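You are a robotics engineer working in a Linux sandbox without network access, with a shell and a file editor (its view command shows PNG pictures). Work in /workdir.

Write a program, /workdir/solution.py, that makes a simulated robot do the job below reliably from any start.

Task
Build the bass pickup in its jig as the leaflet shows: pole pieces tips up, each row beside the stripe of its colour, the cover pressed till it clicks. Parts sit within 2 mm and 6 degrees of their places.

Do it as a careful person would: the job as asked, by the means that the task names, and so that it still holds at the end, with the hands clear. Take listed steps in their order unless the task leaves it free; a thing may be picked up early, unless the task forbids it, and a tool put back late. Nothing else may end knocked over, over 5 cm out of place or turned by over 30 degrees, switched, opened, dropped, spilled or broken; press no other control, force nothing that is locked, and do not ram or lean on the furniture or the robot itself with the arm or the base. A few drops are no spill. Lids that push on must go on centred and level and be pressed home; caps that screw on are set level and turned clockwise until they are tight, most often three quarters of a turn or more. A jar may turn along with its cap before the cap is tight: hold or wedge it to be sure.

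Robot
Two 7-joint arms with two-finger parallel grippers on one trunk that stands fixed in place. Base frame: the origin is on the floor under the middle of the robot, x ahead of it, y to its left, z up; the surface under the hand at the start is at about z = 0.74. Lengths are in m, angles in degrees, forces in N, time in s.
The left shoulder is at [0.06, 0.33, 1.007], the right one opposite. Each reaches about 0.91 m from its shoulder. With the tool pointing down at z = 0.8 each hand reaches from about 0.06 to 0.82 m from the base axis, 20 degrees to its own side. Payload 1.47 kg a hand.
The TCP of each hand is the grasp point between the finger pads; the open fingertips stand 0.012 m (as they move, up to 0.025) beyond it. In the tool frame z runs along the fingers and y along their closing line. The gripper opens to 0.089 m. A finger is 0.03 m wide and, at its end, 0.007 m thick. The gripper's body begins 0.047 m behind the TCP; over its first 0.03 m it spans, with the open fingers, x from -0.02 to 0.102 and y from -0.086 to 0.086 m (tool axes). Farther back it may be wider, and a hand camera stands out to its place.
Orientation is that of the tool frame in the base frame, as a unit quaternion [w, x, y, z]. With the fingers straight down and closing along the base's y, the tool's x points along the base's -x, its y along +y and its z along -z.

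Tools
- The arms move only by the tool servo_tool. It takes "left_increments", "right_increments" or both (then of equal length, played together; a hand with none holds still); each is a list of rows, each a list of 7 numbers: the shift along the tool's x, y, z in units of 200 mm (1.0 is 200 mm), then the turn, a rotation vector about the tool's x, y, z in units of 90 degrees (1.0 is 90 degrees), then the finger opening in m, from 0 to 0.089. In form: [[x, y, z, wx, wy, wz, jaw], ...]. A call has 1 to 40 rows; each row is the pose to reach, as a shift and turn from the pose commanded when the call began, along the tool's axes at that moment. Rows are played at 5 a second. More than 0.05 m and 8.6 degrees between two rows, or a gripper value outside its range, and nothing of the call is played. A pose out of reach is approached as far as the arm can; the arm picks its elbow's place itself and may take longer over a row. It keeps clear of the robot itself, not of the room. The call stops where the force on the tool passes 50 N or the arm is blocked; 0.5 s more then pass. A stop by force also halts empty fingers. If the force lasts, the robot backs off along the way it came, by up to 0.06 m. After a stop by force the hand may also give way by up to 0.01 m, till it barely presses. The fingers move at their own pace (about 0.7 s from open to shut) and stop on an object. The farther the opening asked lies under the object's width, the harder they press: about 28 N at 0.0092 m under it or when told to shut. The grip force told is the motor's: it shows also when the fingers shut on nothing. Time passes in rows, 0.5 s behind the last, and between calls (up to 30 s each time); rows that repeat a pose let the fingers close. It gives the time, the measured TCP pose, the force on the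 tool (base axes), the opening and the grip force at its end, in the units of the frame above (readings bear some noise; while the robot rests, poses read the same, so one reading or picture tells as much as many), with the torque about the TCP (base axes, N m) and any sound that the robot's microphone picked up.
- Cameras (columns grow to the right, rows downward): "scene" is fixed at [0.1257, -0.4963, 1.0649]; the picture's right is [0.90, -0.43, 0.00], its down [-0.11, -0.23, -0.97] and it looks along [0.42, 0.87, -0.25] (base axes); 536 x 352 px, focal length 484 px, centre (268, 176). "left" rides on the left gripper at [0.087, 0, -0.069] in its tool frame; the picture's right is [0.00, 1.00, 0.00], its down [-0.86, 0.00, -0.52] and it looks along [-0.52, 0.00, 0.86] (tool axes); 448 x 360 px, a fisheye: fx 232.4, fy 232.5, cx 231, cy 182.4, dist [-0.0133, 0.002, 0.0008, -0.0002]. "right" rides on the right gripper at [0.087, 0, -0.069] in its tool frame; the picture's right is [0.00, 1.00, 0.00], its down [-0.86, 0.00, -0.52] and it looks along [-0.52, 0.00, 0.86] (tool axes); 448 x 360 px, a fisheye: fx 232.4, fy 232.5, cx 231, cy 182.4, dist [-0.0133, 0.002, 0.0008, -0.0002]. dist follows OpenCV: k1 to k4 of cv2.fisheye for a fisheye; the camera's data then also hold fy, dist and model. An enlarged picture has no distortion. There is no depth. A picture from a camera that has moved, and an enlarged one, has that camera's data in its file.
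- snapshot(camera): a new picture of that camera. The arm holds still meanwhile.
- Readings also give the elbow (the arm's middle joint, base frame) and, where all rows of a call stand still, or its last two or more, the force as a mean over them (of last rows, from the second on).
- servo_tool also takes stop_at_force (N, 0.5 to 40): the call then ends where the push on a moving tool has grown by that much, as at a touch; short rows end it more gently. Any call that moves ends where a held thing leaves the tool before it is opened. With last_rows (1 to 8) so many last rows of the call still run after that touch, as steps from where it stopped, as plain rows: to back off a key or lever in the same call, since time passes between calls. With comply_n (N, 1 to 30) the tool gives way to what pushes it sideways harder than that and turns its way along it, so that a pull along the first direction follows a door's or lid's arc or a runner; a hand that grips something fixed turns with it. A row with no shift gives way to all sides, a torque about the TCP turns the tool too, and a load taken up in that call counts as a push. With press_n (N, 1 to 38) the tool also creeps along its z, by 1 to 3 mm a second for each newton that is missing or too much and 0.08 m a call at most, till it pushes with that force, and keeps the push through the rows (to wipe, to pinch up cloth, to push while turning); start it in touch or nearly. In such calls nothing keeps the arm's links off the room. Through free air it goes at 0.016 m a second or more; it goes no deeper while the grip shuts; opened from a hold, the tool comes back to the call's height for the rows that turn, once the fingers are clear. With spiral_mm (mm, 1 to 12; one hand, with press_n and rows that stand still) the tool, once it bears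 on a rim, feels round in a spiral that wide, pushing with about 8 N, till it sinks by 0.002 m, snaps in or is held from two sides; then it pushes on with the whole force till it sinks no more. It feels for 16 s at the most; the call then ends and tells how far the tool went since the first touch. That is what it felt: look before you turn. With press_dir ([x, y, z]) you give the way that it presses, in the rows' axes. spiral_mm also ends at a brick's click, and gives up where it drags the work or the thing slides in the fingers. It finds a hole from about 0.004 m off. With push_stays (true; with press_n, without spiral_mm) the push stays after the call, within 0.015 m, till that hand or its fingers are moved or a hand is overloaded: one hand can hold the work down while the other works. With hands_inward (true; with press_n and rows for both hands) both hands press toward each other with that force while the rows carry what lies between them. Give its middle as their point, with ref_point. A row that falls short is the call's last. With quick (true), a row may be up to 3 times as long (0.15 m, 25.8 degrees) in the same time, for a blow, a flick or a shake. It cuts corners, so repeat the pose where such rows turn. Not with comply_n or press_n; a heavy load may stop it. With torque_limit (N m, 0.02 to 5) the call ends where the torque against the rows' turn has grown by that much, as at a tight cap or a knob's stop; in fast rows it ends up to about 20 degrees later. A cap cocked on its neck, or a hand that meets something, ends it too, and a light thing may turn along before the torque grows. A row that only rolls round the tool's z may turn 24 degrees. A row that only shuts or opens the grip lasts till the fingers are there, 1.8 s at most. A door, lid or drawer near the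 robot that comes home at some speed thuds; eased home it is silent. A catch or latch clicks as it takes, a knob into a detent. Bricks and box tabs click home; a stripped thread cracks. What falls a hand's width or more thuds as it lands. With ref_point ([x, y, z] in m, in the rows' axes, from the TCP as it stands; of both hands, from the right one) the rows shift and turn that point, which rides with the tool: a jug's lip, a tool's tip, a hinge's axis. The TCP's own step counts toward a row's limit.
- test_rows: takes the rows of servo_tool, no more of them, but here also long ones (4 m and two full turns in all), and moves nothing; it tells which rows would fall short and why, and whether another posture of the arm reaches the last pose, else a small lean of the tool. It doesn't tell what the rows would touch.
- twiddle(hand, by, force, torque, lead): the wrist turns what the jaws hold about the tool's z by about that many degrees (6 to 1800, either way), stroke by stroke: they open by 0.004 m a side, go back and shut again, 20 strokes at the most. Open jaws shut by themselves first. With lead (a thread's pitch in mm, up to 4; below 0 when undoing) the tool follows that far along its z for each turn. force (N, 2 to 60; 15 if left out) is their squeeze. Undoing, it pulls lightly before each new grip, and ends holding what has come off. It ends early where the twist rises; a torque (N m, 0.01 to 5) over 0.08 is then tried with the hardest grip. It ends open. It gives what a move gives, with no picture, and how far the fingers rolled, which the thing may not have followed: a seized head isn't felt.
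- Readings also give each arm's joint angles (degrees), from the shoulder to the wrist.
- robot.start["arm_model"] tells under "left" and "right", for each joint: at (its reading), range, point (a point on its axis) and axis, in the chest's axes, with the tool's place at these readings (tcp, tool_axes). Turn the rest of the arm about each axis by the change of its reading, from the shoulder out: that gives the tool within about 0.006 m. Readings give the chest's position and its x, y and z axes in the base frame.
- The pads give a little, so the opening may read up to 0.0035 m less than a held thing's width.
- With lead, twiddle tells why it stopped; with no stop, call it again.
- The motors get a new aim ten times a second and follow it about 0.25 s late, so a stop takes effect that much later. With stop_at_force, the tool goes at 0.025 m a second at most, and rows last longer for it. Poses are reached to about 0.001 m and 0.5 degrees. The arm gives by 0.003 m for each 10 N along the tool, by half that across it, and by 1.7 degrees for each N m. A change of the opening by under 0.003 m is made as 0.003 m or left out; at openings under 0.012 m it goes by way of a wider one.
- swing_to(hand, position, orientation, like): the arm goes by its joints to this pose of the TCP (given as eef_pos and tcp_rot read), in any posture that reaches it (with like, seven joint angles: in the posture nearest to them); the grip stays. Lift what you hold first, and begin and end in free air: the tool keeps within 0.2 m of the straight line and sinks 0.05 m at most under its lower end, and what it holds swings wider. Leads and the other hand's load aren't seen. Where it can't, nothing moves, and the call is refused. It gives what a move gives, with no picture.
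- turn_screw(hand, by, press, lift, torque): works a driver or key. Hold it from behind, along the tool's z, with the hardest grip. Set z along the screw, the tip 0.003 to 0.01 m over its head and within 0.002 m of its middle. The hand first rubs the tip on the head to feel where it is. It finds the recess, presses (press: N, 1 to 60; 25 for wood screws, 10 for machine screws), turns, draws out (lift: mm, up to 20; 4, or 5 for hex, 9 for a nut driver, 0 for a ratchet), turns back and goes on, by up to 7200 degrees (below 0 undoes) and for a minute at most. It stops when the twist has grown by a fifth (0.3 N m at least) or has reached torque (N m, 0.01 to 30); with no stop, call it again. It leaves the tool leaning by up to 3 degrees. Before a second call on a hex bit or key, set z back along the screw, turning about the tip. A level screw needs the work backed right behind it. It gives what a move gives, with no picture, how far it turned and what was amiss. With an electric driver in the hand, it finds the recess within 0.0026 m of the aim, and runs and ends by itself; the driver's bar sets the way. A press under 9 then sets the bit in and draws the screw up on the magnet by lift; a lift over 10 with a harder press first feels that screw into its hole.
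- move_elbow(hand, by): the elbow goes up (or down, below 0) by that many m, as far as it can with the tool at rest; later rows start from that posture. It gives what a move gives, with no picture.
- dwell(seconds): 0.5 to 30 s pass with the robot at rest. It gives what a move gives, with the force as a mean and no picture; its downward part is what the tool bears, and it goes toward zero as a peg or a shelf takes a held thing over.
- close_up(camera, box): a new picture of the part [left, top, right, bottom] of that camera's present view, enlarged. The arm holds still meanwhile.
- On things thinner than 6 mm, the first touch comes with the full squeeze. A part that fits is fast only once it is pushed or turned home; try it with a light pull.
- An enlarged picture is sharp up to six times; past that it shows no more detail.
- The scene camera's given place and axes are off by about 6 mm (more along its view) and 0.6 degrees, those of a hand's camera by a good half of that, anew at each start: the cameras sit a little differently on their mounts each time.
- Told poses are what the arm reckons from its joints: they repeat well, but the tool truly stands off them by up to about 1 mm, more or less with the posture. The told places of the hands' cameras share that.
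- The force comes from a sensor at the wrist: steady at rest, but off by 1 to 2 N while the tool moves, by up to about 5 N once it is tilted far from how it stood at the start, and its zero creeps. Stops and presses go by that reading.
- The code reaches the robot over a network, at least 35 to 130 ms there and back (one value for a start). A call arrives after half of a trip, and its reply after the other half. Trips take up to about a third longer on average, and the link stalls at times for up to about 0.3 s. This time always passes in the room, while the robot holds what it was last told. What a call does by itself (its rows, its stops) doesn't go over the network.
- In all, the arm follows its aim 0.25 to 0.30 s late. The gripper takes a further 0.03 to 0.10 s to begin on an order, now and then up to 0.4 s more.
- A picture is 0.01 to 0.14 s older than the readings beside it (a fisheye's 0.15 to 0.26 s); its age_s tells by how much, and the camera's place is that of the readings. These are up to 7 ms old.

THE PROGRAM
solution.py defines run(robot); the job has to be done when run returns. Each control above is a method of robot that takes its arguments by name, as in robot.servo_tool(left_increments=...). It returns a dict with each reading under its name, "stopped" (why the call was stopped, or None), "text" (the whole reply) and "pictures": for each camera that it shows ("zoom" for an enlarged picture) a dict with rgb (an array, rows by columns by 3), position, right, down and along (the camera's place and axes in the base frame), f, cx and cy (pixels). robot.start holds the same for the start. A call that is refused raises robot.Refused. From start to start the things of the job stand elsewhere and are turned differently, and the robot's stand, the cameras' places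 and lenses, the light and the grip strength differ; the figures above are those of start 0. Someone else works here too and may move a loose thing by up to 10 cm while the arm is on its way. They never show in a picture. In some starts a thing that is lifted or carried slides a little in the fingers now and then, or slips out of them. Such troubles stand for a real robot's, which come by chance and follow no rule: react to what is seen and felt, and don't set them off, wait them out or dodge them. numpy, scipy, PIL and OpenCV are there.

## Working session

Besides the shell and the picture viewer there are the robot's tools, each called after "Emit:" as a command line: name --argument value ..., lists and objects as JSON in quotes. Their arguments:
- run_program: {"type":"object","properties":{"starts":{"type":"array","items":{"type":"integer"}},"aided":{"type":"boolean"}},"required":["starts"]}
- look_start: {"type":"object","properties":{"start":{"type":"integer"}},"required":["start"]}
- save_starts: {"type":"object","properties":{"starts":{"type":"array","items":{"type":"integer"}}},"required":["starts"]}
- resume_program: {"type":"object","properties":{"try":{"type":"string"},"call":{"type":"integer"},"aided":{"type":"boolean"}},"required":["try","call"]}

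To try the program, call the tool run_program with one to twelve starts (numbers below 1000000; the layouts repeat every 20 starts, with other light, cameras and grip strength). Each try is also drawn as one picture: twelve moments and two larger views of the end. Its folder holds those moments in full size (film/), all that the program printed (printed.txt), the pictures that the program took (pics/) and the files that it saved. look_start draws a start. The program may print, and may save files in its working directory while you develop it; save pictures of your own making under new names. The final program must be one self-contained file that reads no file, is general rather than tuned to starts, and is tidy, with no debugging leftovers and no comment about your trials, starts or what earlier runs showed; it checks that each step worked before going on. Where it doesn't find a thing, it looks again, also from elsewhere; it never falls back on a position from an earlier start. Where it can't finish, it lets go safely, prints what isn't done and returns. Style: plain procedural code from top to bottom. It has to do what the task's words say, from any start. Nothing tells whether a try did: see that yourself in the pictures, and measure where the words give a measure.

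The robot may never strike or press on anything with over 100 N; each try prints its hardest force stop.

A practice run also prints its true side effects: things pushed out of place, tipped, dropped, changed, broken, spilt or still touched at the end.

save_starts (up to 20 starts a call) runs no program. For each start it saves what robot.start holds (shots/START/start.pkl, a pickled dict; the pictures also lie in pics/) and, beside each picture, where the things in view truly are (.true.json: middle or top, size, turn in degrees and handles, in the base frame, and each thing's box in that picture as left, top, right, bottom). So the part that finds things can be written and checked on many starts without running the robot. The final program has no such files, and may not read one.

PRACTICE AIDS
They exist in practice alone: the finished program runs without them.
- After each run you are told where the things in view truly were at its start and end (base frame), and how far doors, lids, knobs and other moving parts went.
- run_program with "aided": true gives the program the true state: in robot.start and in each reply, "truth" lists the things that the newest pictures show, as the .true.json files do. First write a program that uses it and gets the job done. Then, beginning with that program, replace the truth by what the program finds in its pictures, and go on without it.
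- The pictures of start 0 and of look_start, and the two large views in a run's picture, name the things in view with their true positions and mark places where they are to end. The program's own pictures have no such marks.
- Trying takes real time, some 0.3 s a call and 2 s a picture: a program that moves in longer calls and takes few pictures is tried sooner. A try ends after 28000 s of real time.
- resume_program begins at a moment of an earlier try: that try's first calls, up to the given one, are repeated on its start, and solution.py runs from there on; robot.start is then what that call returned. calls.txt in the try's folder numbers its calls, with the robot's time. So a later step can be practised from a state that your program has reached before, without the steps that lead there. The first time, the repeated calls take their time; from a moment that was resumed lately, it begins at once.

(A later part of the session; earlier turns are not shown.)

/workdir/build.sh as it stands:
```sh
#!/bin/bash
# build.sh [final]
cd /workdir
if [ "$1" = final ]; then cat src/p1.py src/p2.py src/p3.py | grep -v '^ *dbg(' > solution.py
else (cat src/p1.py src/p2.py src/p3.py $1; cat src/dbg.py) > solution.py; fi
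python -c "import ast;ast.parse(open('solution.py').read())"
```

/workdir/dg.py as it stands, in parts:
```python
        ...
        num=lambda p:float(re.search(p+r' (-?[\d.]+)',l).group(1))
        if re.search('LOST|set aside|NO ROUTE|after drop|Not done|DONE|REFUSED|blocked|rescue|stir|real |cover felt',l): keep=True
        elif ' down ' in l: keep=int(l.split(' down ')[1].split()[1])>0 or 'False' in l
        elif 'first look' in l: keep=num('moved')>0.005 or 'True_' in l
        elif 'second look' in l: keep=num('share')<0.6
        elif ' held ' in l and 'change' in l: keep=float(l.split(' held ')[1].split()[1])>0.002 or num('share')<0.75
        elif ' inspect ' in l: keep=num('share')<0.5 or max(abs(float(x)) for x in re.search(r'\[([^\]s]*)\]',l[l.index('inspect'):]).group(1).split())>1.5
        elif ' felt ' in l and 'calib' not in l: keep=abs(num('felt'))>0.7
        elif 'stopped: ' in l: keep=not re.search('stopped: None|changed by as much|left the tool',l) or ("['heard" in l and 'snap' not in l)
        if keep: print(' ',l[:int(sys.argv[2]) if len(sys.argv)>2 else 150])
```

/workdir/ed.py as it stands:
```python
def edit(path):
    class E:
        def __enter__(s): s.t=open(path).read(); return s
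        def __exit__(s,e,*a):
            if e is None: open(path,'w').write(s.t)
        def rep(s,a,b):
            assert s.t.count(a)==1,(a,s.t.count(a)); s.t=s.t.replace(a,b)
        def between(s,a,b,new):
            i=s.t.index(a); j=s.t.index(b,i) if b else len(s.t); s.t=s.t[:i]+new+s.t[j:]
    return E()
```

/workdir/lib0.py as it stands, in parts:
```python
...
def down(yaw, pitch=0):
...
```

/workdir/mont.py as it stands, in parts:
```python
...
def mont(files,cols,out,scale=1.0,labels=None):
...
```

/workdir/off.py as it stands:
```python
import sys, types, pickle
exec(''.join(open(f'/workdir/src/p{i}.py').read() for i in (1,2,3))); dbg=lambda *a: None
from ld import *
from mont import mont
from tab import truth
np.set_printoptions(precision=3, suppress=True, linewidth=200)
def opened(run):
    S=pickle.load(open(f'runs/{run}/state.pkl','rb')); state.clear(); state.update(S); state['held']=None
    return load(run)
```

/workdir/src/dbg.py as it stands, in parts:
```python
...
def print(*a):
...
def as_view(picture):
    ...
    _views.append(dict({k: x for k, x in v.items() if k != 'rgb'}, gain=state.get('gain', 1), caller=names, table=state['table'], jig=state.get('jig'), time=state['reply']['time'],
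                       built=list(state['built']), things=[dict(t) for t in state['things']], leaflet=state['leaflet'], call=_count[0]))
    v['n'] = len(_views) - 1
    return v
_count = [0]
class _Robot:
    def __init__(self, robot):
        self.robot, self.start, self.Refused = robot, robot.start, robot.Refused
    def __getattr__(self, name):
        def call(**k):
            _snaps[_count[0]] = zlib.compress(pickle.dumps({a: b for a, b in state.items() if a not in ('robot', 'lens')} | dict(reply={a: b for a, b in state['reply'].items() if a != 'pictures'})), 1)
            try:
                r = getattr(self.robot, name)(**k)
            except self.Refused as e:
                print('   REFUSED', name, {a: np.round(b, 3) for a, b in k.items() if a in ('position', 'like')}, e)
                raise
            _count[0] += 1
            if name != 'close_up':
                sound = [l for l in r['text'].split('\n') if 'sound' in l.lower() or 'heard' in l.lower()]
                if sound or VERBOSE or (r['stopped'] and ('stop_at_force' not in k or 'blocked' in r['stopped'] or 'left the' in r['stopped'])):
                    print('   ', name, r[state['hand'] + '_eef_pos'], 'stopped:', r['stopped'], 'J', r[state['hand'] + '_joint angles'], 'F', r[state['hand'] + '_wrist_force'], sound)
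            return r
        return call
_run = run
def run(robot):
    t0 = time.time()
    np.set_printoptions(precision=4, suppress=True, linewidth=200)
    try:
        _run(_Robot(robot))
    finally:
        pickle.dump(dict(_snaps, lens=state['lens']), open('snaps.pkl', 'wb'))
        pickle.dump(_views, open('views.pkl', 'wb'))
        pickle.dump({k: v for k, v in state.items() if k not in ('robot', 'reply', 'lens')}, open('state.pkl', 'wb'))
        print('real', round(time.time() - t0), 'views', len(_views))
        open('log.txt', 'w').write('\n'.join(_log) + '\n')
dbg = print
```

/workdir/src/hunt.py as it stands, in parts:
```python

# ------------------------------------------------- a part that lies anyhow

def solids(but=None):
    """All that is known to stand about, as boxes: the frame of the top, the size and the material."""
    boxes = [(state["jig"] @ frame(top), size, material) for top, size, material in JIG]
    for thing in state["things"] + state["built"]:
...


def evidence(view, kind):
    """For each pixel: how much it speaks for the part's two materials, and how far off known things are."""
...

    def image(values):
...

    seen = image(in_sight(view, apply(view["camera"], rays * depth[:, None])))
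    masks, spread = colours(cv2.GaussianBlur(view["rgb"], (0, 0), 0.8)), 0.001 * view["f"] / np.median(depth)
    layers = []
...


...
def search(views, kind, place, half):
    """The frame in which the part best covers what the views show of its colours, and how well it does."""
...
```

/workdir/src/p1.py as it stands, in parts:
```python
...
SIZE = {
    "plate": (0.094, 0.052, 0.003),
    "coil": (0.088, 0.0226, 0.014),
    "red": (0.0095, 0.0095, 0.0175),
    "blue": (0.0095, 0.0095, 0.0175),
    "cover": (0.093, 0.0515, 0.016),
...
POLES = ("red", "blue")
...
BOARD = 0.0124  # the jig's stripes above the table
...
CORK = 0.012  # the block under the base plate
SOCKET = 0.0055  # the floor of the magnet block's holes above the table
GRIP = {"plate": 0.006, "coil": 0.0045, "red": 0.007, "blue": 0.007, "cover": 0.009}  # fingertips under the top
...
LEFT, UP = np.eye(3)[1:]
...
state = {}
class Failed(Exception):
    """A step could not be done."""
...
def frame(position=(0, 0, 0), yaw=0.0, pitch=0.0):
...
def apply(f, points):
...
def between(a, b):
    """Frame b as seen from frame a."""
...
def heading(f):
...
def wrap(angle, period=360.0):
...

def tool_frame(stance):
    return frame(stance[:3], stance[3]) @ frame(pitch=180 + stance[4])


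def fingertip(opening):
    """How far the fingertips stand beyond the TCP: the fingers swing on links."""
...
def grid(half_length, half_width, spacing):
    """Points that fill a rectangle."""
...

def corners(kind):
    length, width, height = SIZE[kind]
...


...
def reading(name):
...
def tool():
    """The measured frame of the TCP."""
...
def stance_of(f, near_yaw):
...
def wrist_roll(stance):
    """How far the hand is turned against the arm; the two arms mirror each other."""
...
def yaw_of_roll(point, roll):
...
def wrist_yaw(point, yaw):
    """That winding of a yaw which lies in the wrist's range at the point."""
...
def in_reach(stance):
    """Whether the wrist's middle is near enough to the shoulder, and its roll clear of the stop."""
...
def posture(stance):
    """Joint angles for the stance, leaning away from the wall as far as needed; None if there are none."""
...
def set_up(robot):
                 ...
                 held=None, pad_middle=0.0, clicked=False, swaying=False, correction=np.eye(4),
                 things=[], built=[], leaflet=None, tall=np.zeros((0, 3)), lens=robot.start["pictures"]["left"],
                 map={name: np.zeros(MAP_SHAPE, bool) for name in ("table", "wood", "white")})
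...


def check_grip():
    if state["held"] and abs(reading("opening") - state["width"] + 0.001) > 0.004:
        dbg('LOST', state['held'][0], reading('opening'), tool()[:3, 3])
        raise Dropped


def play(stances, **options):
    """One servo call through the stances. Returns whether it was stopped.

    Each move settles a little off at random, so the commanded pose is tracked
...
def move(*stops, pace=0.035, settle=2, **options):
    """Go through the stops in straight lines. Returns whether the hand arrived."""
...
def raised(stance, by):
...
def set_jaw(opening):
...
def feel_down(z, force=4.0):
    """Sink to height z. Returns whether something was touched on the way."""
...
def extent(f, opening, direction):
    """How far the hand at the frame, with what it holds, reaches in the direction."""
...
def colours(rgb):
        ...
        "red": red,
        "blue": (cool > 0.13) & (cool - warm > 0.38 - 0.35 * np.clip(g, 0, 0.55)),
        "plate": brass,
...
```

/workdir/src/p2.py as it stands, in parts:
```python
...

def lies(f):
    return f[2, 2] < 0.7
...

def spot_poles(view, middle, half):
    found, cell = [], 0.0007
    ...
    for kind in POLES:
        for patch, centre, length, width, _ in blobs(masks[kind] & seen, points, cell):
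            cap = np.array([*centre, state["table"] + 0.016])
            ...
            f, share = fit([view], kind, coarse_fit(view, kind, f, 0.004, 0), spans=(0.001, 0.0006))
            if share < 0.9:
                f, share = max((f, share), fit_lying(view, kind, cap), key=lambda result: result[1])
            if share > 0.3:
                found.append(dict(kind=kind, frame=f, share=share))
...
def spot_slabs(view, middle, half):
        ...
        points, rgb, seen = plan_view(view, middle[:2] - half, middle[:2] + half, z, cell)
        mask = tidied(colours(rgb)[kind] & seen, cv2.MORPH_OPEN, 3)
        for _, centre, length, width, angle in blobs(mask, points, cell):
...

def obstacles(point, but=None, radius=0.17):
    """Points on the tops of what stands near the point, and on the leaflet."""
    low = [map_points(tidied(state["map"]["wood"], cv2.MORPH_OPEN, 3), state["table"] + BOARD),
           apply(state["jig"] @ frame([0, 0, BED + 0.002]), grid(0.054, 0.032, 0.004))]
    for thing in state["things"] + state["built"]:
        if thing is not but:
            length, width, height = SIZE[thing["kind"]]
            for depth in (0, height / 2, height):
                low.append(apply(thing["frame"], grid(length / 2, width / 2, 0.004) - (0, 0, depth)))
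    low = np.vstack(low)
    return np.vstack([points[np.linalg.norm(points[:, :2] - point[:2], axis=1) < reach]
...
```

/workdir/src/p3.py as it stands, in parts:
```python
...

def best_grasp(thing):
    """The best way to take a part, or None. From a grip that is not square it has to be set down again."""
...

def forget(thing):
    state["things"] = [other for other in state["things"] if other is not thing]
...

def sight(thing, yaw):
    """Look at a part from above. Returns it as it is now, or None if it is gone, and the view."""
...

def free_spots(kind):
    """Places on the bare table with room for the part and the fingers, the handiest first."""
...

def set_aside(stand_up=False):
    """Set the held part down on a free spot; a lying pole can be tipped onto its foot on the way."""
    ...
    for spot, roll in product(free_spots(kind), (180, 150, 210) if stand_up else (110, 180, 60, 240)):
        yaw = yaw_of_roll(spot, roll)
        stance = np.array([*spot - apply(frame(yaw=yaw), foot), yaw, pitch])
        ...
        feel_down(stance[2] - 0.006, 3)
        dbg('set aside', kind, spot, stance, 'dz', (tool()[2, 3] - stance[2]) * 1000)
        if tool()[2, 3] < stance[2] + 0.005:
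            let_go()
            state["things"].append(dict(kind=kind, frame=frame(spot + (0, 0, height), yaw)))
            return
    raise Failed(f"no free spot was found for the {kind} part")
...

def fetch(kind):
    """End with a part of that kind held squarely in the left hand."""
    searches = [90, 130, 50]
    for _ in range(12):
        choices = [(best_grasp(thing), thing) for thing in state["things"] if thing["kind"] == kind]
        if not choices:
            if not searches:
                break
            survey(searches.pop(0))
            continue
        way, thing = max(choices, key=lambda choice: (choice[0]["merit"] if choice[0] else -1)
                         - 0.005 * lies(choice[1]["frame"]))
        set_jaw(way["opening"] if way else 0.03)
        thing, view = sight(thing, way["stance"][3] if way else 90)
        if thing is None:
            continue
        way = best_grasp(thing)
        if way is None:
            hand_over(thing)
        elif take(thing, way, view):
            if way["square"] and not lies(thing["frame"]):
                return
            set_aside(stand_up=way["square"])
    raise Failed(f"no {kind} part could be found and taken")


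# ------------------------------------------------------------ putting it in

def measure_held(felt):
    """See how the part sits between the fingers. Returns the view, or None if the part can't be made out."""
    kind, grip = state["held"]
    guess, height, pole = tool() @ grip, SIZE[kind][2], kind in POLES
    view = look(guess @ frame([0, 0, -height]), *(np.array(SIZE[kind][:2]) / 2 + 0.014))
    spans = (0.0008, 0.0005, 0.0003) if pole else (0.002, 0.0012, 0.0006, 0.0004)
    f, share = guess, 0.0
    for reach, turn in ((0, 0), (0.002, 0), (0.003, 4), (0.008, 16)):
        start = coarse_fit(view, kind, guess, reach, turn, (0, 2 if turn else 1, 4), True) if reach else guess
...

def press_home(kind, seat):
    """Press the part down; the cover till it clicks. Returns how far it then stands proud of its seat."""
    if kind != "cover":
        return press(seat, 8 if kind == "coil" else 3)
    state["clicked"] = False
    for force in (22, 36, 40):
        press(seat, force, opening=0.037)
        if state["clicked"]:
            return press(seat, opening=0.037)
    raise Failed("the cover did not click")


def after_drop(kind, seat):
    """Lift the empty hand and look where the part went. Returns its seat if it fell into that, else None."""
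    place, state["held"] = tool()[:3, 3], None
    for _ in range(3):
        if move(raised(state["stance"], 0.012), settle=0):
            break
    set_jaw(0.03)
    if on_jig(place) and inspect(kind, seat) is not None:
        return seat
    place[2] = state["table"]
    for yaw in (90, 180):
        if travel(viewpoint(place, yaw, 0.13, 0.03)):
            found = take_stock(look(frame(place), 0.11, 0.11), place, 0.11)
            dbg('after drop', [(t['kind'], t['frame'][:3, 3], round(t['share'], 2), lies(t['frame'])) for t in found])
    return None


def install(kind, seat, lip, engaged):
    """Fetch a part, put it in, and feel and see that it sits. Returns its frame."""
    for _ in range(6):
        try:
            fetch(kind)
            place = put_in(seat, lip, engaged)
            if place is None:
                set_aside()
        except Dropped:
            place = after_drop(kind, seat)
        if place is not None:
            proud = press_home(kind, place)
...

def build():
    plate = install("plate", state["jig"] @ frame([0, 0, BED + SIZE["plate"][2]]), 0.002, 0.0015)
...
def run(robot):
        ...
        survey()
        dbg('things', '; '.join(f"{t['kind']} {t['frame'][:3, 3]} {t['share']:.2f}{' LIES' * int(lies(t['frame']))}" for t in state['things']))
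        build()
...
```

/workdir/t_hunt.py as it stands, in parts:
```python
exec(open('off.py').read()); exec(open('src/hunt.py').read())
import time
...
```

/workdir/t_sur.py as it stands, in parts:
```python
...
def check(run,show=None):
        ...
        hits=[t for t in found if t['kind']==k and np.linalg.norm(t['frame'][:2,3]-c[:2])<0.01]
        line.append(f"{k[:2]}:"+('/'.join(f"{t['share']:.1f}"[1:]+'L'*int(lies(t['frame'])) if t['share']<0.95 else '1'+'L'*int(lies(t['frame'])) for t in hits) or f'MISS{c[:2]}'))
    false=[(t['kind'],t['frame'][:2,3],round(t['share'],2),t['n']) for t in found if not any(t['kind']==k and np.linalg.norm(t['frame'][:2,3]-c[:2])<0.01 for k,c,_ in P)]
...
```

View /workdir/tmp/m.png

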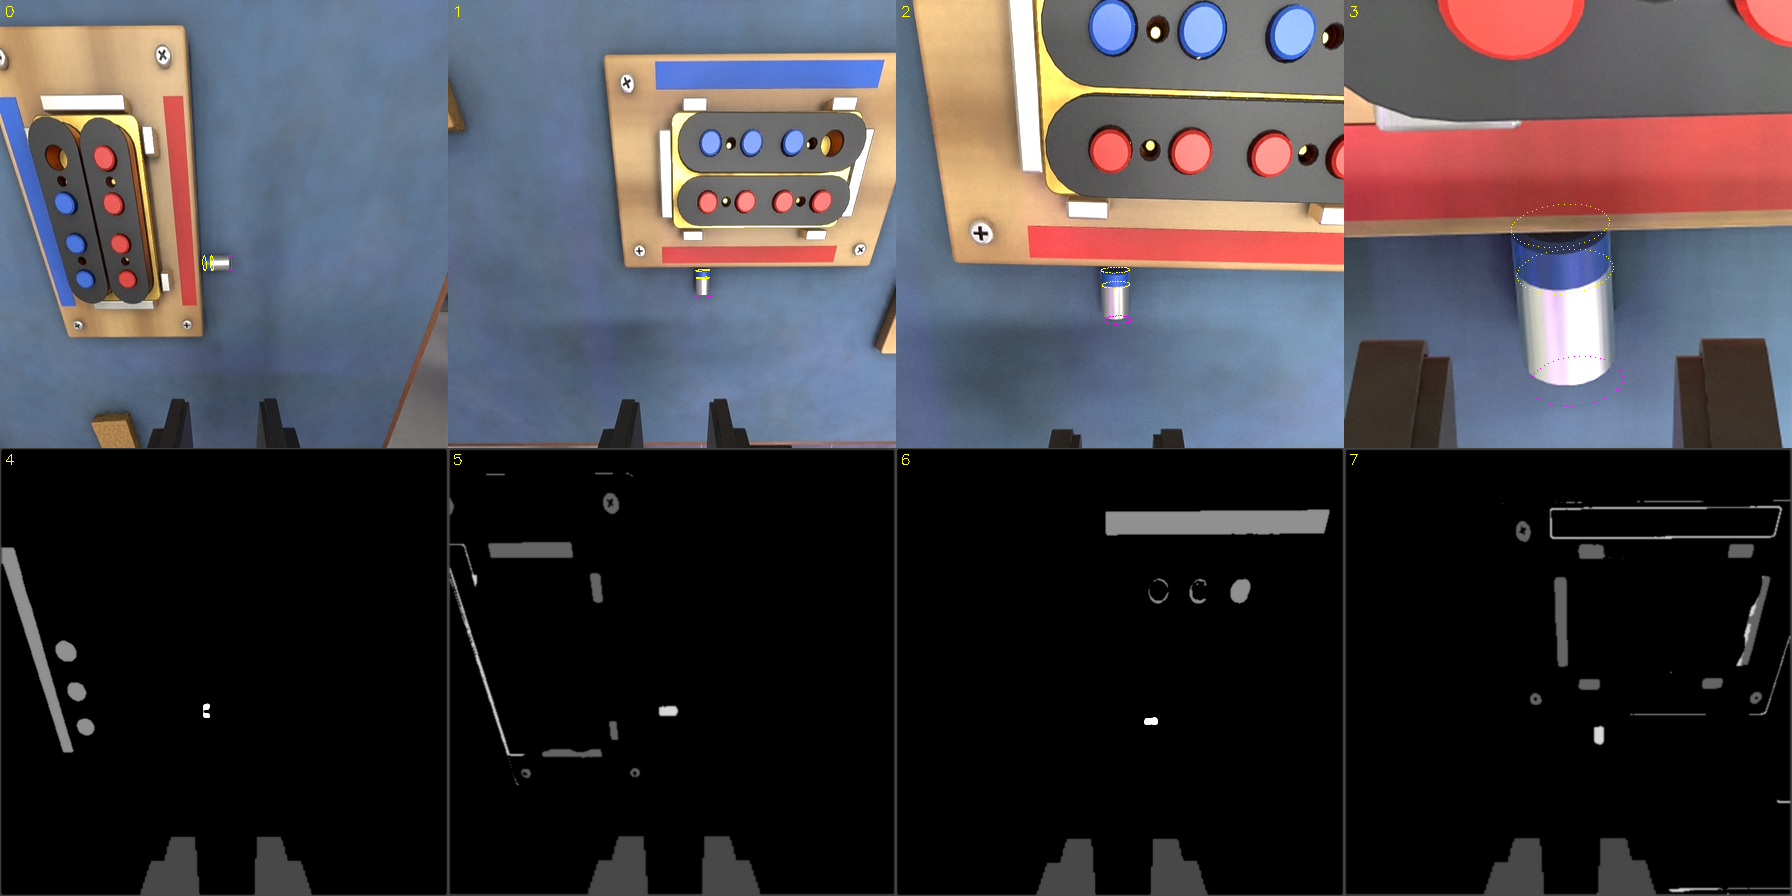

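```bash
cd /workdir && python - <<'E'
from ed import edit
H=open('src/hunt.py').read()
solids=H[H.index('def solids('):H.index('def evidence(')]
rest=H[H.index('def evidence('):]
with edit('src/p1.py') as e:
    e.rep('"blue": (cool > 0.13) & (cool - warm > 0.38 - 0.35 * np.clip(g, 0, 0.55)),','"blue": (cool > 0.05) & (cool - warm > np.interp(g, (0.1, 0.6), (0.38, 0.08))),')
    e.rep('things=[], built=[], leaflet=None,','things=[], built=[], leads=[], tried=[], leaflet=None,')
    e.between('def check_grip():','def play(','''def check_grip():
    if state["held"] and reading("opening") < state["jaw"] + 0.0045:
        dbg('LOST', state['held'][0], reading('opening'), tool()[:3, 3])
        state["held"] = None
        state["leads"].append(tool()[:3, 3])
        raise Dropped


''')
    e.rep('''def tool_frame(stance):''','''def is_level(f):
    return f[2, 2] > 0.995


def tool_frame(stance):''')
    e.rep('''def corners(kind):''','''def middle_of(kind, f):
    return apply(f, [0, 0, -SIZE[kind][2] / 2])


def corners(kind):''')
with edit('src/p2.py') as e:
    e.between('def lies(f):','def spot_poles(','')
    e.rep('''            if share < 0.9:
                f, share = max((f, share), fit_lying(view, kind, cap), key=lambda result: result[1])
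            if share > 0.3:''','''            if share > 0.25:''')
    e.rep('''        if wholly_seen(view, thing, middle, half) and not lies(thing["frame"]) \\
                and not any(same(thing, new) for new in found):''','''        if (abs(thing["frame"][:2, 3] - middle[:2]) < half).all() and not any(same(thing, new) for new in found):''')
    e.between('def obstacles(','    low = np.vstack(low)',solids+'''def obstacles(point, but=None, radius=0.17):
    """Points on what stands near the point, and on the leaflet."""
    low = [map_points(tidied(state["map"]["wood"], cv2.MORPH_OPEN, 3), state["table"] + BOARD - 0.0004)]
    for f, (length, width, height), _ in solids(but):
        for depth in (0,) if is_level(f) else (0, height / 2, height):
            low.append(apply(f, grid(length / 2, width / 2, 0.004) - (0, 0, depth)))
''')
    e.t+='''

# ------------------------------------------------- a part that lies anyhow

'''+rest+'''

def hunt(kind, place):
    """Look for a part near the place from all round, first widely, then closely. Returns it, or None."""
    place, sides = np.array([*place[:2], state["table"] + 0.01]), [(90, -1), (90, 1), (270, 1), (270, -1)]
    set_jaw(0.035)
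    for half, height in ((0.12, 0.14), (SIZE[kind][0] / 2 + 0.02, 0.085)):
        views = [look(frame(place), half, half) for yaw, side in sides
                 if travel(viewpoint(place + (0.45 * side * height, 0, 0), yaw, height, 0.03))]
        for view in views:
            chart(view, place, half)
        f, merit = search(views, kind, place, half) if len(views) > 1 else (None, 0)
        dbg('hunt', kind, len(views), f is not None and described(kind, f), 'merit', round(merit, 2))
        if merit < 0.3:
            return None
        place, sides = middle_of(kind, f), sides[::-1]
    if kind in POLES:
        f = frame(f[:3, 3], np.degrees(np.arctan2(f[1, 2], f[0, 2])), np.degrees(np.arccos(f[2, 2])))
    elif f[2, 2] < 0:
        f = f @ frame([0, 0, -SIZE[kind][2]], pitch=180)
    if f[2, 2] > (0.9 if kind in POLES else 0.97):
        fitted, share = fit(views, kind, frame(f[:3, 3], heading(f)), rise=0.003, spans=(0.003, 0.0015, 0.0008, 0.0005))
        dbg('hunt fit', described(kind, fitted), round(share, 2))
        f = fitted if share > 0.65 else f
    state["things"].append(dict(kind=kind, frame=f))
    return state["things"][-1]
'''
with edit('src/p3.py') as e:
    e.between('def best_grasp(','def forget(','''def landing(kind, grip, width):
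    """How to set a part down: the hand's pitch, the point that meets the table, and whether the part then stands."""
    x, _, z = (tool_frame(np.zeros(5)) @ grip)[:3, 2 if kind in POLES else 0]
    upright = np.degrees(np.arctan2(-x, z) if kind in POLES else np.arctan(z / x))
    for pitch in (np.clip(upright, -30, 70), 45 * (z < -0.8)):
        hand = tool_frame([0, 0, 0, 0, pitch])
        body, tips = apply(hand @ grip, corners(kind)), apply(hand, grid(0.016, 0, 0.02) + (0, 0, fingertip(width)))
        stands = (hand @ grip)[2, 2] > 0.88 and body[:, 2].min() < tips[:, 2].min() + 0.002
        if stands or kind not in POLES:
            break
    return pitch, np.array([*body[:, :2].mean(0), min(body[:, 2].min(), tips[:, 2].min())]), stands


def grasps(kind, f):
    """The ways to take a part at the frame. From a grip that is not square it has to be set down again."""
    size, axes, level, pole = np.array(SIZE[kind]), f[:3, :3].T, is_level(f), kind in POLES
    slopes = abs(axes[:, 2])
    depths = (0.006, 0.004, 0.002) if kind == "plate" else (GRIP[kind],) if level else (0.0085, 0.006)
    for across in np.flatnonzero(slopes[1:] < (0.3 if pole else 0.72)) + 1:
        along, up = sorted({0, 1, 2} - {across}, key=lambda k: slopes[k])
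        width, ahead = size @ abs(axes @ axes[across] * (1, 1, 1)), np.cross(axes[across], UP)
        width = size @ abs(axes @ np.cross(UP, ahead)) / np.linalg.norm(ahead)
        offsets = (0.008, size[along] / 2 + 0.008) if pole else (0.01, 0.022, 0.032)
        for turn, offset, pitch, depth, gap in product(
                range(0, 360, 15 if pole and level else 180), (0, *offsets, *np.negative(offsets)),
                (0, 12, -12, 24, -24), depths, (0.004, 0.002)):
            yaw = np.degrees(np.arctan2(ahead[1], ahead[0])) + turn
            tip = middle_of(kind, f) + offset * axes[along]
            top = (middle_of(kind, f)[2] + np.clip(offset, -size[along] / 4, size[along] / 4) * axes[along, 2]
                   if pole else tip[2]) + (size[up] * slopes[up] - size[across] * slopes[across]) / 2
            tip[2] = max(top - depth, state["table"] + 0.001 + 0.016 * abs(np.sin(np.radians(pitch))))
            if (pole and offset and pitch) or tip[2] > top - 0.6 * depths[-1]:
                continue
            stance = np.array([*tip, wrist_yaw(tip, yaw), pitch])
            stance[:3] -= tool_frame(stance)[:3, 2] * fingertip(width)
            square = level and pitch == 0 and abs(offset) < 0.011
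            handy = square or pole and not level and landing(kind, between(tool_frame(stance), f), width)[2]
            cost = (0.003 * (not handy) + 0.00004 * abs(pitch) + (0.06 if pole else 0.02) * abs(offset)
                    + 0.3 * (0.004 - gap) + 0.4 * (depths[0] - depth) + 0.005 * slopes[across]
                    + 0.000002 * abs(wrist_roll(stance) - 100)
                    + sum(0.004 for other in state["tried"] if np.linalg.norm(other[:2] - stance[:2]) < 0.006
                          and abs(wrap(other[3] - yaw, 180)) < 20))
            yield dict(stance=stance, least=size[across], width=width, opening=width + 2 * gap, square=square, cost=cost,
                       sink=0.003 * (not level or top - tip[2] < 0.003))


def best_grasp(thing):
    """The way to take a part that leaves the most room for the least trouble, or None."""
    points, best = obstacles(thing["frame"][:3, 3], thing), None
    for way in sorted(grasps(thing["kind"], thing["frame"]), key=lambda way: way["cost"]):
        if best and best["merit"] > 0.005 - way["cost"]:
            break
        if not in_reach(raised(way["stance"], 0.04)):
            continue
        hand = tool_frame(way["stance"])
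        near = points[points[:, 2] > -extent(hand, way["width"], -UP) - 0.0003]
        gap = min(clearance(hand, way["opening"], near), clearance(hand, way["width"], near) + 0.002)
        way.update(gap=gap, merit=min(gap, 0.005) - way["cost"])
        if gap > -0.001 and not (best and best["merit"] > way["merit"]) and posture(way["stance"]) is not None:
            best = way
    return best


''')
    e.rep('''        width, ahead = size @ abs(axes @ axes[across] * (1, 1, 1)), np.cross(axes[across], UP)
''','''        ahead = np.cross(axes[across], UP)
''')
    e.between('def sight(','def free_spots(','''def lose_track(thing):
    forget(thing)
    state["leads"].append(thing["frame"][:3, 3])


def sight(thing, yaw):
    """Look at a part from above. Returns it as it stands now, or None if it doesn't, and the view."""
    kind, place = thing["kind"], thing["frame"][:3, 3]
    view, half = None, 0.06 if kind in POLES else 0.085
    if travel(viewpoint(place, yaw)):
        view = look(frame(place), half, half)
        chart(view, place, half)
        near = [other for other in take_stock(view, place, half)
                if other["kind"] == kind and np.linalg.norm(other["frame"][:2, 3] - place[:2]) < 0.03]
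        forget(thing)
        if near:
            thing = min(near, key=lambda other: np.linalg.norm(other["frame"][:2, 3] - place[:2]))
            dbg('first look', kind, place, 'moved', round(np.linalg.norm(thing['frame'][:2, 3] - place[:2]), 4), thing['frame'][:3, 3], 'share', round(thing['share'], 2))
            if thing["share"] > (0.8 if kind in POLES else 0.6):
                return thing, view
    dbg('not sighted', kind, place)
    lose_track(thing)
    return None, view


def look_closely(thing, first):
    """The part's frame from a second view just over it; None if it doesn't stand there as thought."""
    kind, f = thing["kind"], thing["frame"]
    second = look(f, *(np.array(SIZE[kind][:2]) / 2 + 0.014))
    f = fit([first, second], kind, f, rise=0.004, spans=(0.003, 0.0015, 0.0008))[0]
    stand = f[2, 3] - state["table"] - SIZE[kind][2]
    usual = min((0, SOCKET if kind in POLES else CORK), key=lambda level: abs(level - stand))
    line = f[:3, 3] - second["camera"][:3, 3]
    f[:3, 3] += 0.7 * (usual - stand) * line / line[2]
    f, share = fit([second], kind, f, spans=(0.001, 0.0005))
    dbg('second look', (f[:3, 3] - thing['frame'][:3, 3]) * 1000, 'height', round((stand - usual) * 1000, 1), 'share', round(share, 2))
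    return f if share > 0.5 and abs(usual - stand) < 0.0025 else None


def take(thing, way, view=None):
    """Grip the part and lift it; after a first view, look again on the way down. Returns whether it is held."""
    kind, f, stance, over = thing["kind"], thing["frame"], way["stance"], state["stance"]
    dbg('way', {k: np.round(v, 4) for k, v in way.items()})
    set_jaw(way["opening"])
    if view is None or abs(stance[3] - over[3]) > 45:
        over = viewpoint(middle_of(kind, f), stance[3])
        if not travel(over):
            return False
    tops = obstacles(stance, radius=0.14)[:, 2]
    hover = max(apply(f, corners(kind))[:, 2].max() + 0.012, state["table"] + 0.03,
                tops[tops < state["table"] + 0.06].max(initial=0) + 0.007 if False else 0)
    rise = hover + fingertip(way["opening"]) - stance[2]
    if not shift(raised(stance, rise)):
        return False
    if view is not None:
        f = look_closely(thing, view)
    if f is not None:
        stance = stance_of(f @ between(thing["frame"], tool_frame(stance)), stance[3])
        state["tried"].append(stance)
        move(raised(stance, rise - 0.006), settle=0)
        feel_down(stance[2] - way["sink"], 3)
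        if tool()[2, 3] < stance[2] + 0.0012 + way["sink"] / 2:
            grip = between(tool_frame(state["stance"]), frame(f[:3, 3], stance[3]) if is_level(f) else f)
            grip[1, 3] += state["pad_middle"] - middle_of(kind, grip)[1]
            state["held"] = kind, grip
            forget(thing)
            set_jaw(way["least"] - 0.01)
            dbg('gripped', reading('opening'), reading('finger_force'), 'dz', (tool()[2, 3] - stance[2]) * 1000)
            if reading("opening") > way["width"] + 0.003:
                let_go(0)
        dbg('BUMP', (tool()[2, 3] - stance[2]) * 1000) if not state['held'] else None
        move(raised(stance, rise + 0.003), settle=0)
    shift(over)
    if state["held"]:
        state["tried"].pop()
    return state["held"] is not None


''')
    e.rep('''    tops = obstacles(stance, radius=0.14)[:, 2]
    hover = max(apply(f, corners(kind))[:, 2].max() + 0.012, state["table"] + 0.03,
                tops[tops < state["table"] + 0.06].max(initial=0) + 0.007 if False else 0)
''','''    hover = max(apply(f, corners(kind))[:, 2].max() + 0.012, state["table"] + 0.03,
                *(top[2, 3] + 0.008 for top, _, _ in solids() if np.linalg.norm(top[:2, 3] - stance[:2]) < 0.09))
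''')
    e.between('def set_aside(','        yaw = yaw_of_roll(spot','''def set_aside():
    """Set the held part down on a free spot, upright if it can be."""
    (kind, grip), width = state["held"], reading("opening")
    pitch, foot, stands = landing(kind, grip, width)
    for spot, roll in product(free_spots(kind), (180, 150, 210) if pitch > 30 else (110, 180, 60, 240)):
''')
    e.rep('''            state["things"].append(dict(kind=kind, frame=frame(spot + (0, 0, height), yaw)))
''','''            if stands or kind not in POLES:
                state["things"].append(dict(kind=kind, frame=frame(spot + (0, 0, SIZE[kind][2]), yaw)))
            else:
                state["leads"].append(spot)
''')
    e.rep("dbg('set aside', kind, spot, stance,","dbg('set aside', kind, spot, 'pitch', round(pitch), stands,")
    e.between('def fetch(','# ------------------------------------------------------------ putting it in','''def fetch(kind):
    """End with a part of that kind held squarely in the left hand."""
    surveys = [90, 130, 50]
    for _ in range(30):
        choices = [thing for thing in state["things"] if thing["kind"] == kind]
        if state["leads"]:
            thing, view = hunt(kind, state["leads"].pop()), None
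        elif choices:
            way, thing = max(((best_grasp(thing), thing) for thing in choices),
                             key=lambda choice: choice[0]["merit"] if choice[0] else -1)
            set_jaw(way["opening"] if way else 0.03)
            thing, view = sight(thing, way["stance"][3] if way else 90)
        elif surveys:
            survey(surveys.pop(0))
            if not any(thing["kind"] == kind for thing in state["things"]) and len(surveys) == 2:
                state["leads"] = [state["jig"][:3, 3] + (x, y, 0) for y in (-0.38, 0.22, -0.18, 0.02) for x in (-0.16, 0.04)]
            continue
        else:
            break
        if thing is None:
            continue
        state["leads"].clear()
        way = best_grasp(thing)
        if way is None:
            dbg('NO GRASP', kind, thing['frame'][:3, 3])
            hand_over(thing)
        elif not take(thing, way, view):
            lose_track(thing)
        elif way["square"]:
            return
        else:
            set_aside()
    raise Failed(f"no {kind} part could be found and taken")


''')
    e.between('def press_home(','def build():','''def press_home(kind, seat):
    """Press the part down, the cover till it clicks. Returns its frame if it is felt and seen to sit, else None."""
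    state["clicked"] = False
    opening = 0.037 if kind == "cover" else 0
    proud = press(seat, 8 if kind == "coil" else 3, opening)
    if kind == "cover":
        for force in (22, 36, 40) if proud < 0.003 else ():
            if not state["clicked"]:
                press(seat, force, opening)
        proud = press(seat, 3, opening) if state["clicked"] else 1
    dbg(kind, 'felt', round(proud * 1000, 2))
    return inspect(kind, seat @ frame([0, 0, proud])) if abs(proud) < 0.0015 else None


def after_drop(kind, seat):
    """Lift the empty hand and look whether the part fell into its seat. Returns the seat if so, else None."""
    for _ in range(3):
        if move(raised(state["stance"], 0.012), settle=0):
            break
    set_jaw(0.03)
    return seat if on_jig(state["leads"][-1]) and inspect(kind, seat) is not None else None


def install(kind, seat, lip, engaged):
    """Fetch a part, put it in, and feel and see that it sits. Returns its frame."""
    for _ in range(8):
        try:
            fetch(kind)
            place = put_in(seat, lip, engaged)
            if place is None:
                set_aside()
        except Dropped:
            place = after_drop(kind, seat)
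        if place is not None:
            place = press_home(kind, place)
            if place is not None:
                state["built"].append(dict(kind=kind, frame=place))
                state["leads"].clear()
                return place
            state["leads"] = [seat[:3, 3]]
    raise Failed(f"the {kind} part would not go in")


''')
    e.rep("{' LIES' * int(lies(t['frame']))}","")
with edit('src/dbg.py') as e:
    e.rep("call=_count[0]))","call=_count[0], truth=_truth[0]))")
    e.rep("_count = [0]\n",'''_count = [0]
_truth = [None]
DROPS = globals().get('DROPS', 0)
_dropped = {}
def described(kind, f):
    c = middle_of(kind, f); a = f[:3, 2] if kind in POLES else f[:3, 0]
    s = f"{(c * 1000).round(1)} tilt {np.degrees(np.arccos(f[2, 2])):.0f} yaw {np.degrees(np.arctan2(a[1], a[0])):.0f}"
    name = dict(plate='brass', coil='pickup coil', red='red-', blue='blue-', cover='eight')[kind]
    T = [t for t in _truth[0] or [] if t['name'].startswith(name)]
    if T:
        t = min(T, key=lambda t: np.linalg.norm(np.array(t['centre']) - c))
        s += f" TRUE err {((c - t['centre']) * 1000).round(1)} tilt {t['tilt']} yaw {t['yaw']}"
    return s
def _drop(robot, name, k):
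    f = sys._getframe(2); names = []
    while f:
        names.append(f.f_code.co_name); f = f.f_back
    n = len(state['built'])
    if not DROPS or not state['held'] or name not in ('swing_to', 'servo_tool') or 'set_jaw' in names or 'feel_down' in names or 'set_aside' in names or _dropped.get(n, 0) >= DROPS:
        return None
    rng = np.random.default_rng([SEED, _count[0], int(robot.start['left_eef_pos'][0] * 1e4)])
    if rng.random() > (0.06 if 'take' in names else 0.5 if 'travel' in names else 0.75):
        return None
    _dropped[n] = _dropped.get(n, 0) + 1
    now = tool(); h = state['hand']
    d = now[:3, :3].T @ (np.array(k['position']) - now[:3, 3]) if name == 'swing_to' else np.array(k[h + '_increments'][-1][:3]) * 0.2
    u = rng.uniform(0, 1) ** (0.5 if 'travel' in names else 1); L = max(np.linalg.norm(d), 1e-4); pace = min(0.022, L / 5)
    m = max(int(u * L / pace), 1)
    rows = [[*(d * min(u + (i - m) * pace / L, 1) / 0.2).tolist(), 0, 0, 0, state['jaw'] if i < m else min(reading('opening') + 0.008, 0.089)] for i in range(1, m + 3)]
    r = robot.servo_tool(**{h + '_increments': rows[-40:]})
    r = robot.servo_tool(**{h + '_increments': [[0, 0, -0.06, 0, 0, 0, rows[-1][-1]]] * 2 + [[0, 0, -0.06, 0, 0, 0, state['jaw']]] * 6})
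    _count[0] += 1
    print('DROP', state['held'][0], names[:3], round(u, 2), apply(np.linalg.inv(state['jig']), now[:3, 3] + now[:3, :3] @ d * u) * 1000)
    return dict(r, stopped='dropped on purpose')
''')
    e.rep("r = getattr(self.robot, name)(**k)","r = _drop(self.robot, name, k) or getattr(self.robot, name)(**k)")
    e.rep("            if name != 'close_up':","            if name == 'close_up':\n                _truth[0] = r.get('truth')\n            else:")
with edit('dg.py') as e:
    e.rep("'LOST|set aside|","'DROP |hunt|BUMP|NO GRASP|not sighted|LOST|set aside|")
    e.rep("keep=num('moved')>0.005 or 'True_' in l","keep=num('moved')>0.005")
    e.rep("keep=num('share')<0.6\n        elif ' held","keep=num('share')<0.6 or abs(num('height'))>1.5\n        elif ' held")
    e.rep("|left the tool'","|left the tool|on purpose'")
E
rm src/hunt.py; sed -i "s/; exec(open('src\/hunt.py').read())//" t_hunt.py; sed -i "s/+'L'\*int(lies(t\['frame'\]))//g" t_sur.py
printf 'VERBOSE = True\nDROPS = 1\nSEED = 1\n' > src/d.py; ./build.sh src/d.py; grep -n '"width"\]' src/p*.py | grep state; time python t_lay.py | head -20 | cut -c1-250; python t_sur.py 025_start1 025_start5 025_start19
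```

```text
0 [0.578 0.27 ] ['coil [0.689 0.319] -158: pitch 12 sq 0 gap 9.7']
1 [0.578 0.17 ] ['blue [0.603 0.084] -84: pitch 0 sq 0 gap 5.2']
2 [0.528 0.17 ] []
3 [0.578 0.17 ] []
4 [0.428 0.17 ] ['plate [0.553 0.215] -117: pitch -12 sq 0 gap 5.8', 'coil [0.265 0.293] -145: pitch 12 sq 0 gap 50.0', 'cover [0.553 0.076] -118: pitch -12 sq 0 gap 6.8']
5 [0.628 0.17 ] ['red [ 0.604 -0.121] 18: pitch 12 sq 0 gap 16.9', 'blue [ 0.589 -0.156] -161: pitch 12 sq 0 gap 12.9', 'cover [ 0.698 -0.036] 80: pitch 24 sq 0 gap 24.6']
6 [0.578 0.22 ] []
7 [0.528 0.17 ] ['blue [ 0.634 -0.111] -132: pitch 12 sq 0 gap 5.1']
8 [0.578 0.17 ] []
9 [0.528 0.17 ] ['coil [0.446 0.436] 132: pitch -12 sq 0 gap 6.8']
10 [0.528 0.17 ] []
11 [0.528 0.17 ] []
12 [0.428 0.22 ] ['plate [0.552 0.346] -60: pitch 0 sq 0 gap 7.1', 'cover [0.551 0.02 ] 68: pitch 0 sq 0 gap 10.9']
13 [0.528 0.17 ] []
14 [0.578 0.27 ] ['coil [0.639 0.535] 144: pitch -12 sq 0 gap 4.6']
15 [0.478 0.22 ] []
16 [0.428 0.17 ] ['coil [0.25  0.209] -91: pitch 0 sq 0 gap 29.5', 'coil [0.276 0.338] -3: pitch 0 sq 0 gap 50.0']
17 [0.478 0.27 ] []
18 [0.528 0.17 ] []
19 [0.428 0.17 ] ['cover [0.549 0.099] -95: NONE']
025_start1 pl:1/1/1/1 co:1/.9 co:1/.8 re:.7/.7 bl:.6/.6 bl:.5 re:1/1/.6/.7 bl:.6/.6/1/.8 re:1/.6 re:1/.8/.6 bl:.8/1/.6/.7 co:.9/.9 FALSE [('cover', array([ 0.802, -0.017]), 0.62, 14)]
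025_start5 pl:1/1/1/1 co:.8/.8 co:.8/1 bl:.6/.6 bl:.6/.6 re:.9/1/1/1 re:1/1/.7/.8 bl:MISS[ 0.589 -0.156] co:.9/.9 FALSE [('red', array([0.54 , 0.108]), 1.0, 9), ('blue', array([0.681, 0.066]), 0.73, 10), ('red', array([0.54 , 0.108]), 0.72, 11), ('red', array([ 0.635, -0.007]), 1.0, 11), ('blue', array([0.681, 0.066]), 0.72, 11), ('red', array([0.541, 0.109]), 0.72, 12), ('red', array([ 0.635, -0.007]), 1.0, 12), ('blue', array([0.682, 0.066]), 0.57, 12), ('red', array([ 0.636, -0.006]), 0.67, 13), ('red', array([ 0.635, -0.007]), 0.73, 14)]
025_start19 pl:1/1 co:.9/.8 co:1/1 re:1 bl:.5/.7 bl:.7/.6 re:.8/.8/.7 bl:1/.5 re:.8/.6 re:.8/.7 bl:.8/.6 co:.9/.9 FALSE []
real	0m11.964s
user	0m11.881s
sys	0m0.075s
```

```bash
cd /workdir && python - <<'E'
exec(open('t_sur.py').read().split("if __name__")[0])
ims=[]
def crop(v,c,half=0.04,kind='blue',z=0.016):
    p,r,seen=plan_view(v,c[:2]-half,c[:2]+half,state['table']+z,half/110)
    m=colours(r)[kind]&seen
    im=np.clip(r[...,::-1],0,255).astype(np.uint8); o=im.copy(); o[m]=(0,255,255); o[~seen]//=2
    return np.hstack([im,o])
V,idx,mids=check('025_start1')
c=[c for k,c,_ in parts(1) if k=='blue'][0]; print(c)
for n in idx[2:6]: ims.append(crop(rgb(V[n]),c))
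ims.append(crop(rgb(V[14]),np.array([0.802,-0.017]),0.1,'cover'))
V,idx,mids=check('025_start5')
for n in idx[5:8]: ims.append(crop(rgb(V[n]),np.array([0.589,-0.156])))
mont(ims,4,'tmp/m.png')
E
python - <<'E'
exec(open('/workdir/t_lay.py').read().split("if __name__")[0])
s=world(19); t=[t for t in state['things'] if t['kind']=='cover'][0]
pts=obstacles(t['frame'][:3,3],t); R=[]
for w in grasps('cover',t['frame']):
    if in_reach(raised(w['stance'],0.04)):
        R.append((clearance(tool_frame(w['stance']),w['opening'],pts),w['stance'],posture(w['stance']) is not None))
for r in sorted(R,key=lambda r:-r[0])[:5]: print(r)
E
grep -A3 "first look cover" runs/025_start19/log.txt | cut -c1-250 | grep -v swing_to
```

```text
025_start1 pl:1/1/1/1 co:1/.9 co:1/.8 re:.7/.7 bl:.6/.6 bl:.5 re:1/1/.6/.7 bl:.6/.6/1/.8 re:1/.6 re:1/.8/.6 bl:.8/1/.6/.7 co:.9/.9 FALSE [('cover', array([ 0.802, -0.017]), 0.62, 14)]
[0.59  0.024 0.749]
025_start5 pl:1/1/1/1 co:.8/.8 co:.8/1 bl:.6/.6 bl:.6/.6 re:.9/1/1/1 re:1/1/.7/.8 bl:MISS[ 0.589 -0.156] co:.9/.9 FALSE [('red', array([0.54 , 0.108]), 1.0, 9), ('blue', array([0.681, 0.066]), 0.73, 10), ('red', array([0.54 , 0.108]), 0.72, 11), ('red', array([ 0.635, -0.007]), 1.0, 11), ('blue', array([0.681, 0.066]), 0.72, 11), ('red', array([0.541, 0.109]), 0.72, 12), ('red', array([ 0.635, -0.007]), 1.0, 12), ('blue', array([0.682, 0.066]), 0.57, 12), ('red', array([ 0.636, -0.006]), 0.67, 13), ('red', array([ 0.635, -0.007]), 0.73, 14)]
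(-0.002696235074517467, array([  0.546,   0.067,   0.769, 265.   ,   0.   ]), True)
(-0.0026962350745174807, array([ 0.546,  0.067,  0.769, 85.   ,  0.   ]), True)
(-0.0029682281418294265, array([  0.546,   0.062,   0.769, 265.   ,  12.   ]), True)
(-0.0029682281418295375, array([  0.546,   0.068,   0.768, 265.   ,  24.   ]), True)
(-0.0029682281418295375, array([  0.546,   0.068,   0.768,  85.   , -24.   ]), True)
[396s v60 c345] first look cover [0.55   0.0993 0.7568] moved 0.0008 (array([0.5498, 0.1001, 0.7561]), 0.99, np.False_)
[396s v60 c345] way {'stance': array([ 0.5498,  0.1001,  0.7695, 85.0043,  0.    ]), 'width': 0.0515, 'opening': 0.0595, 'square': True, 'cost': np.float64(2.029563024242279e-05), 'gap': 0.02656144820708691, 'merit': np.float64(0.004979704369757578)}
[397s v60 c347]     dwell [0.5496, 0.1003, 0.7918] stopped: None J [52.7, 30.8, -29.8, 110.8, 21.3, 43.8, -84.1] F [-0.3, -0.2, 0.0] []
```

View /workdir/tmp/m.png

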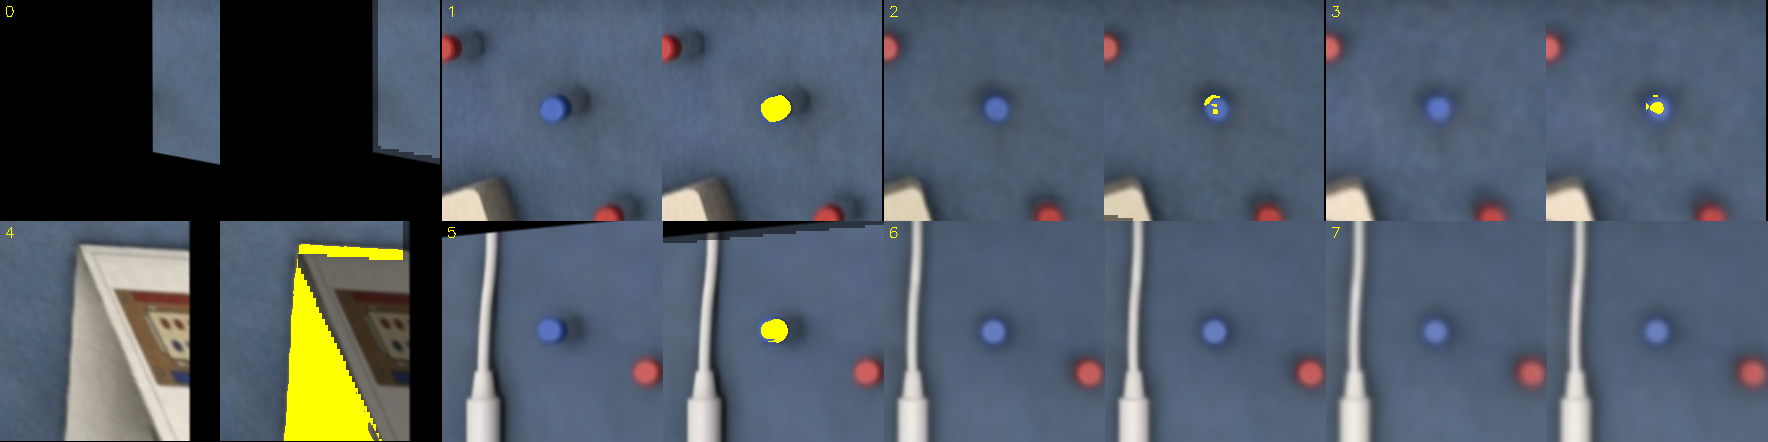

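```bash
cd /workdir && python - <<'E'
from ed import edit
with edit('src/p1.py') as e:
    e.rep('np.interp(g, (0.1, 0.6), (0.38, 0.08))','np.interp(g, (-0.2, 0.2, 0.6), (0.35, 0.17, 0.08))')
with edit('src/p2.py') as e:
    e.rep('''def spot_poles(''','''def in_bounds(points):
    """Which points lie on this side of the wall and of the leaflet's plane."""
    before = apply(np.linalg.inv(state["leaflet"][0]), points)[..., 2] > 0 if state["leaflet"] else True
    return before & (np.asarray(points)[..., 1] < state["wall"])


def spot_poles(''')
    e.rep('blobs(masks[kind] & seen, points, cell)','blobs(masks[kind] & seen & in_bounds(points), points, cell)')
    e.rep('tidied(colours(rgb)[kind] & seen, cv2.MORPH_OPEN, 3)','tidied(colours(rgb)[kind] & seen & in_bounds(points), cv2.MORPH_OPEN, 3)')
    e.rep('''    seen = image(in_sight(view, apply(view["camera"], rays * depth[:, None])))
''','''    ground = apply(view["camera"], rays * depth[:, None])
    seen = image(in_sight(view, ground) & in_bounds(ground))
''')
E
python t_sur.py 025_start1 025_start5 025_start16 025_start19 023_start2 023_start4 020_start0 019_start3 | cut -c1-330; ./build.sh src/d.py
```

```text
025_start1 pl:1/1/1/1 co:1/.9 co:1/.8 re:.7/.7 bl:1/1/.5/.6 bl:MISS[ 0.452 -0.036] re:1/1/.6/.7 bl:.6/.7/1/.8 re:1/.6 re:1/.8/.6 bl:.9/1/.6/.7 co:.9/.9 FALSE []
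025_start5 pl:1/1/1/1 co:.8/.8 co:.8/1 bl:.6/.6 bl:.6/.5 re:.9/1/1/1 re:1/1/.7/.8 bl:1/1 co:.9/.9 FALSE [('red', array([0.54 , 0.108]), 1.0, 9), ('blue', array([0.681, 0.066]), 0.73, 10), ('red', array([0.54 , 0.108]), 0.72, 11), ('red', array([ 0.635, -0.007]), 1.0, 11), ('blue', array([0.681, 0.066]), 0.75, 11), ('red', array(
025_start16 pl:1/1/1/1 co:.9/.9 co:.8/1 re:1/.7/.7 bl:.7/.6 bl:.7/.6 re:1/1/1/1 bl:.7/.5 re:1/.7 re:.7/.7 bl:.6/.9/1/.7 co:1/.8 FALSE []
025_start19 pl:1/1 co:.9/.8 co:1/1 re:1 bl:1/1/.5/.7 bl:.7/.6 re:.8/.8/.7 bl:1/.6 re:.8/.6 re:.8/.7 bl:.7/.6 co:.9/.9 FALSE []
023_start2 pl:1/1 co:.8/.8 co:.9/.8 re:1/.8 bl:.6/.6 bl:.8/.6/.7 re:1/.5 bl:1/.6 re:.8/.7 re:1/1/.6/1 bl:1/.6/.8 co:.9 FALSE []
023_start4 pl:1/1 co:1/.8 co:.9 re:.7/.8/1 bl:1/.6/1 bl:1/.6/.7 re:1/1/.8/1 bl:1 re:1/1 re:.7/.6 bl:1/1/.6/.8 co:.9 FALSE []
020_start0 pl:1/1 co:.7/.7 co:.8/.9 re:1/.7 bl:.6/.6 bl:1/1/.5/.6 re:1/1 bl:1/.6 re:.7/.8 re:.9/.6 bl:.9/.6 co:.9/.9 FALSE []
019_start3 pl:1/1/1/1 co:.9/.9 co:.8/.9 re:.7/.7 bl:.9/.6 bl:1/1/1/.7 re:.7/.6 bl:1/1 re:.6/.6 re:1/1/.7/.8 bl:.8/.7 co:.9/.9 FALSE []
```

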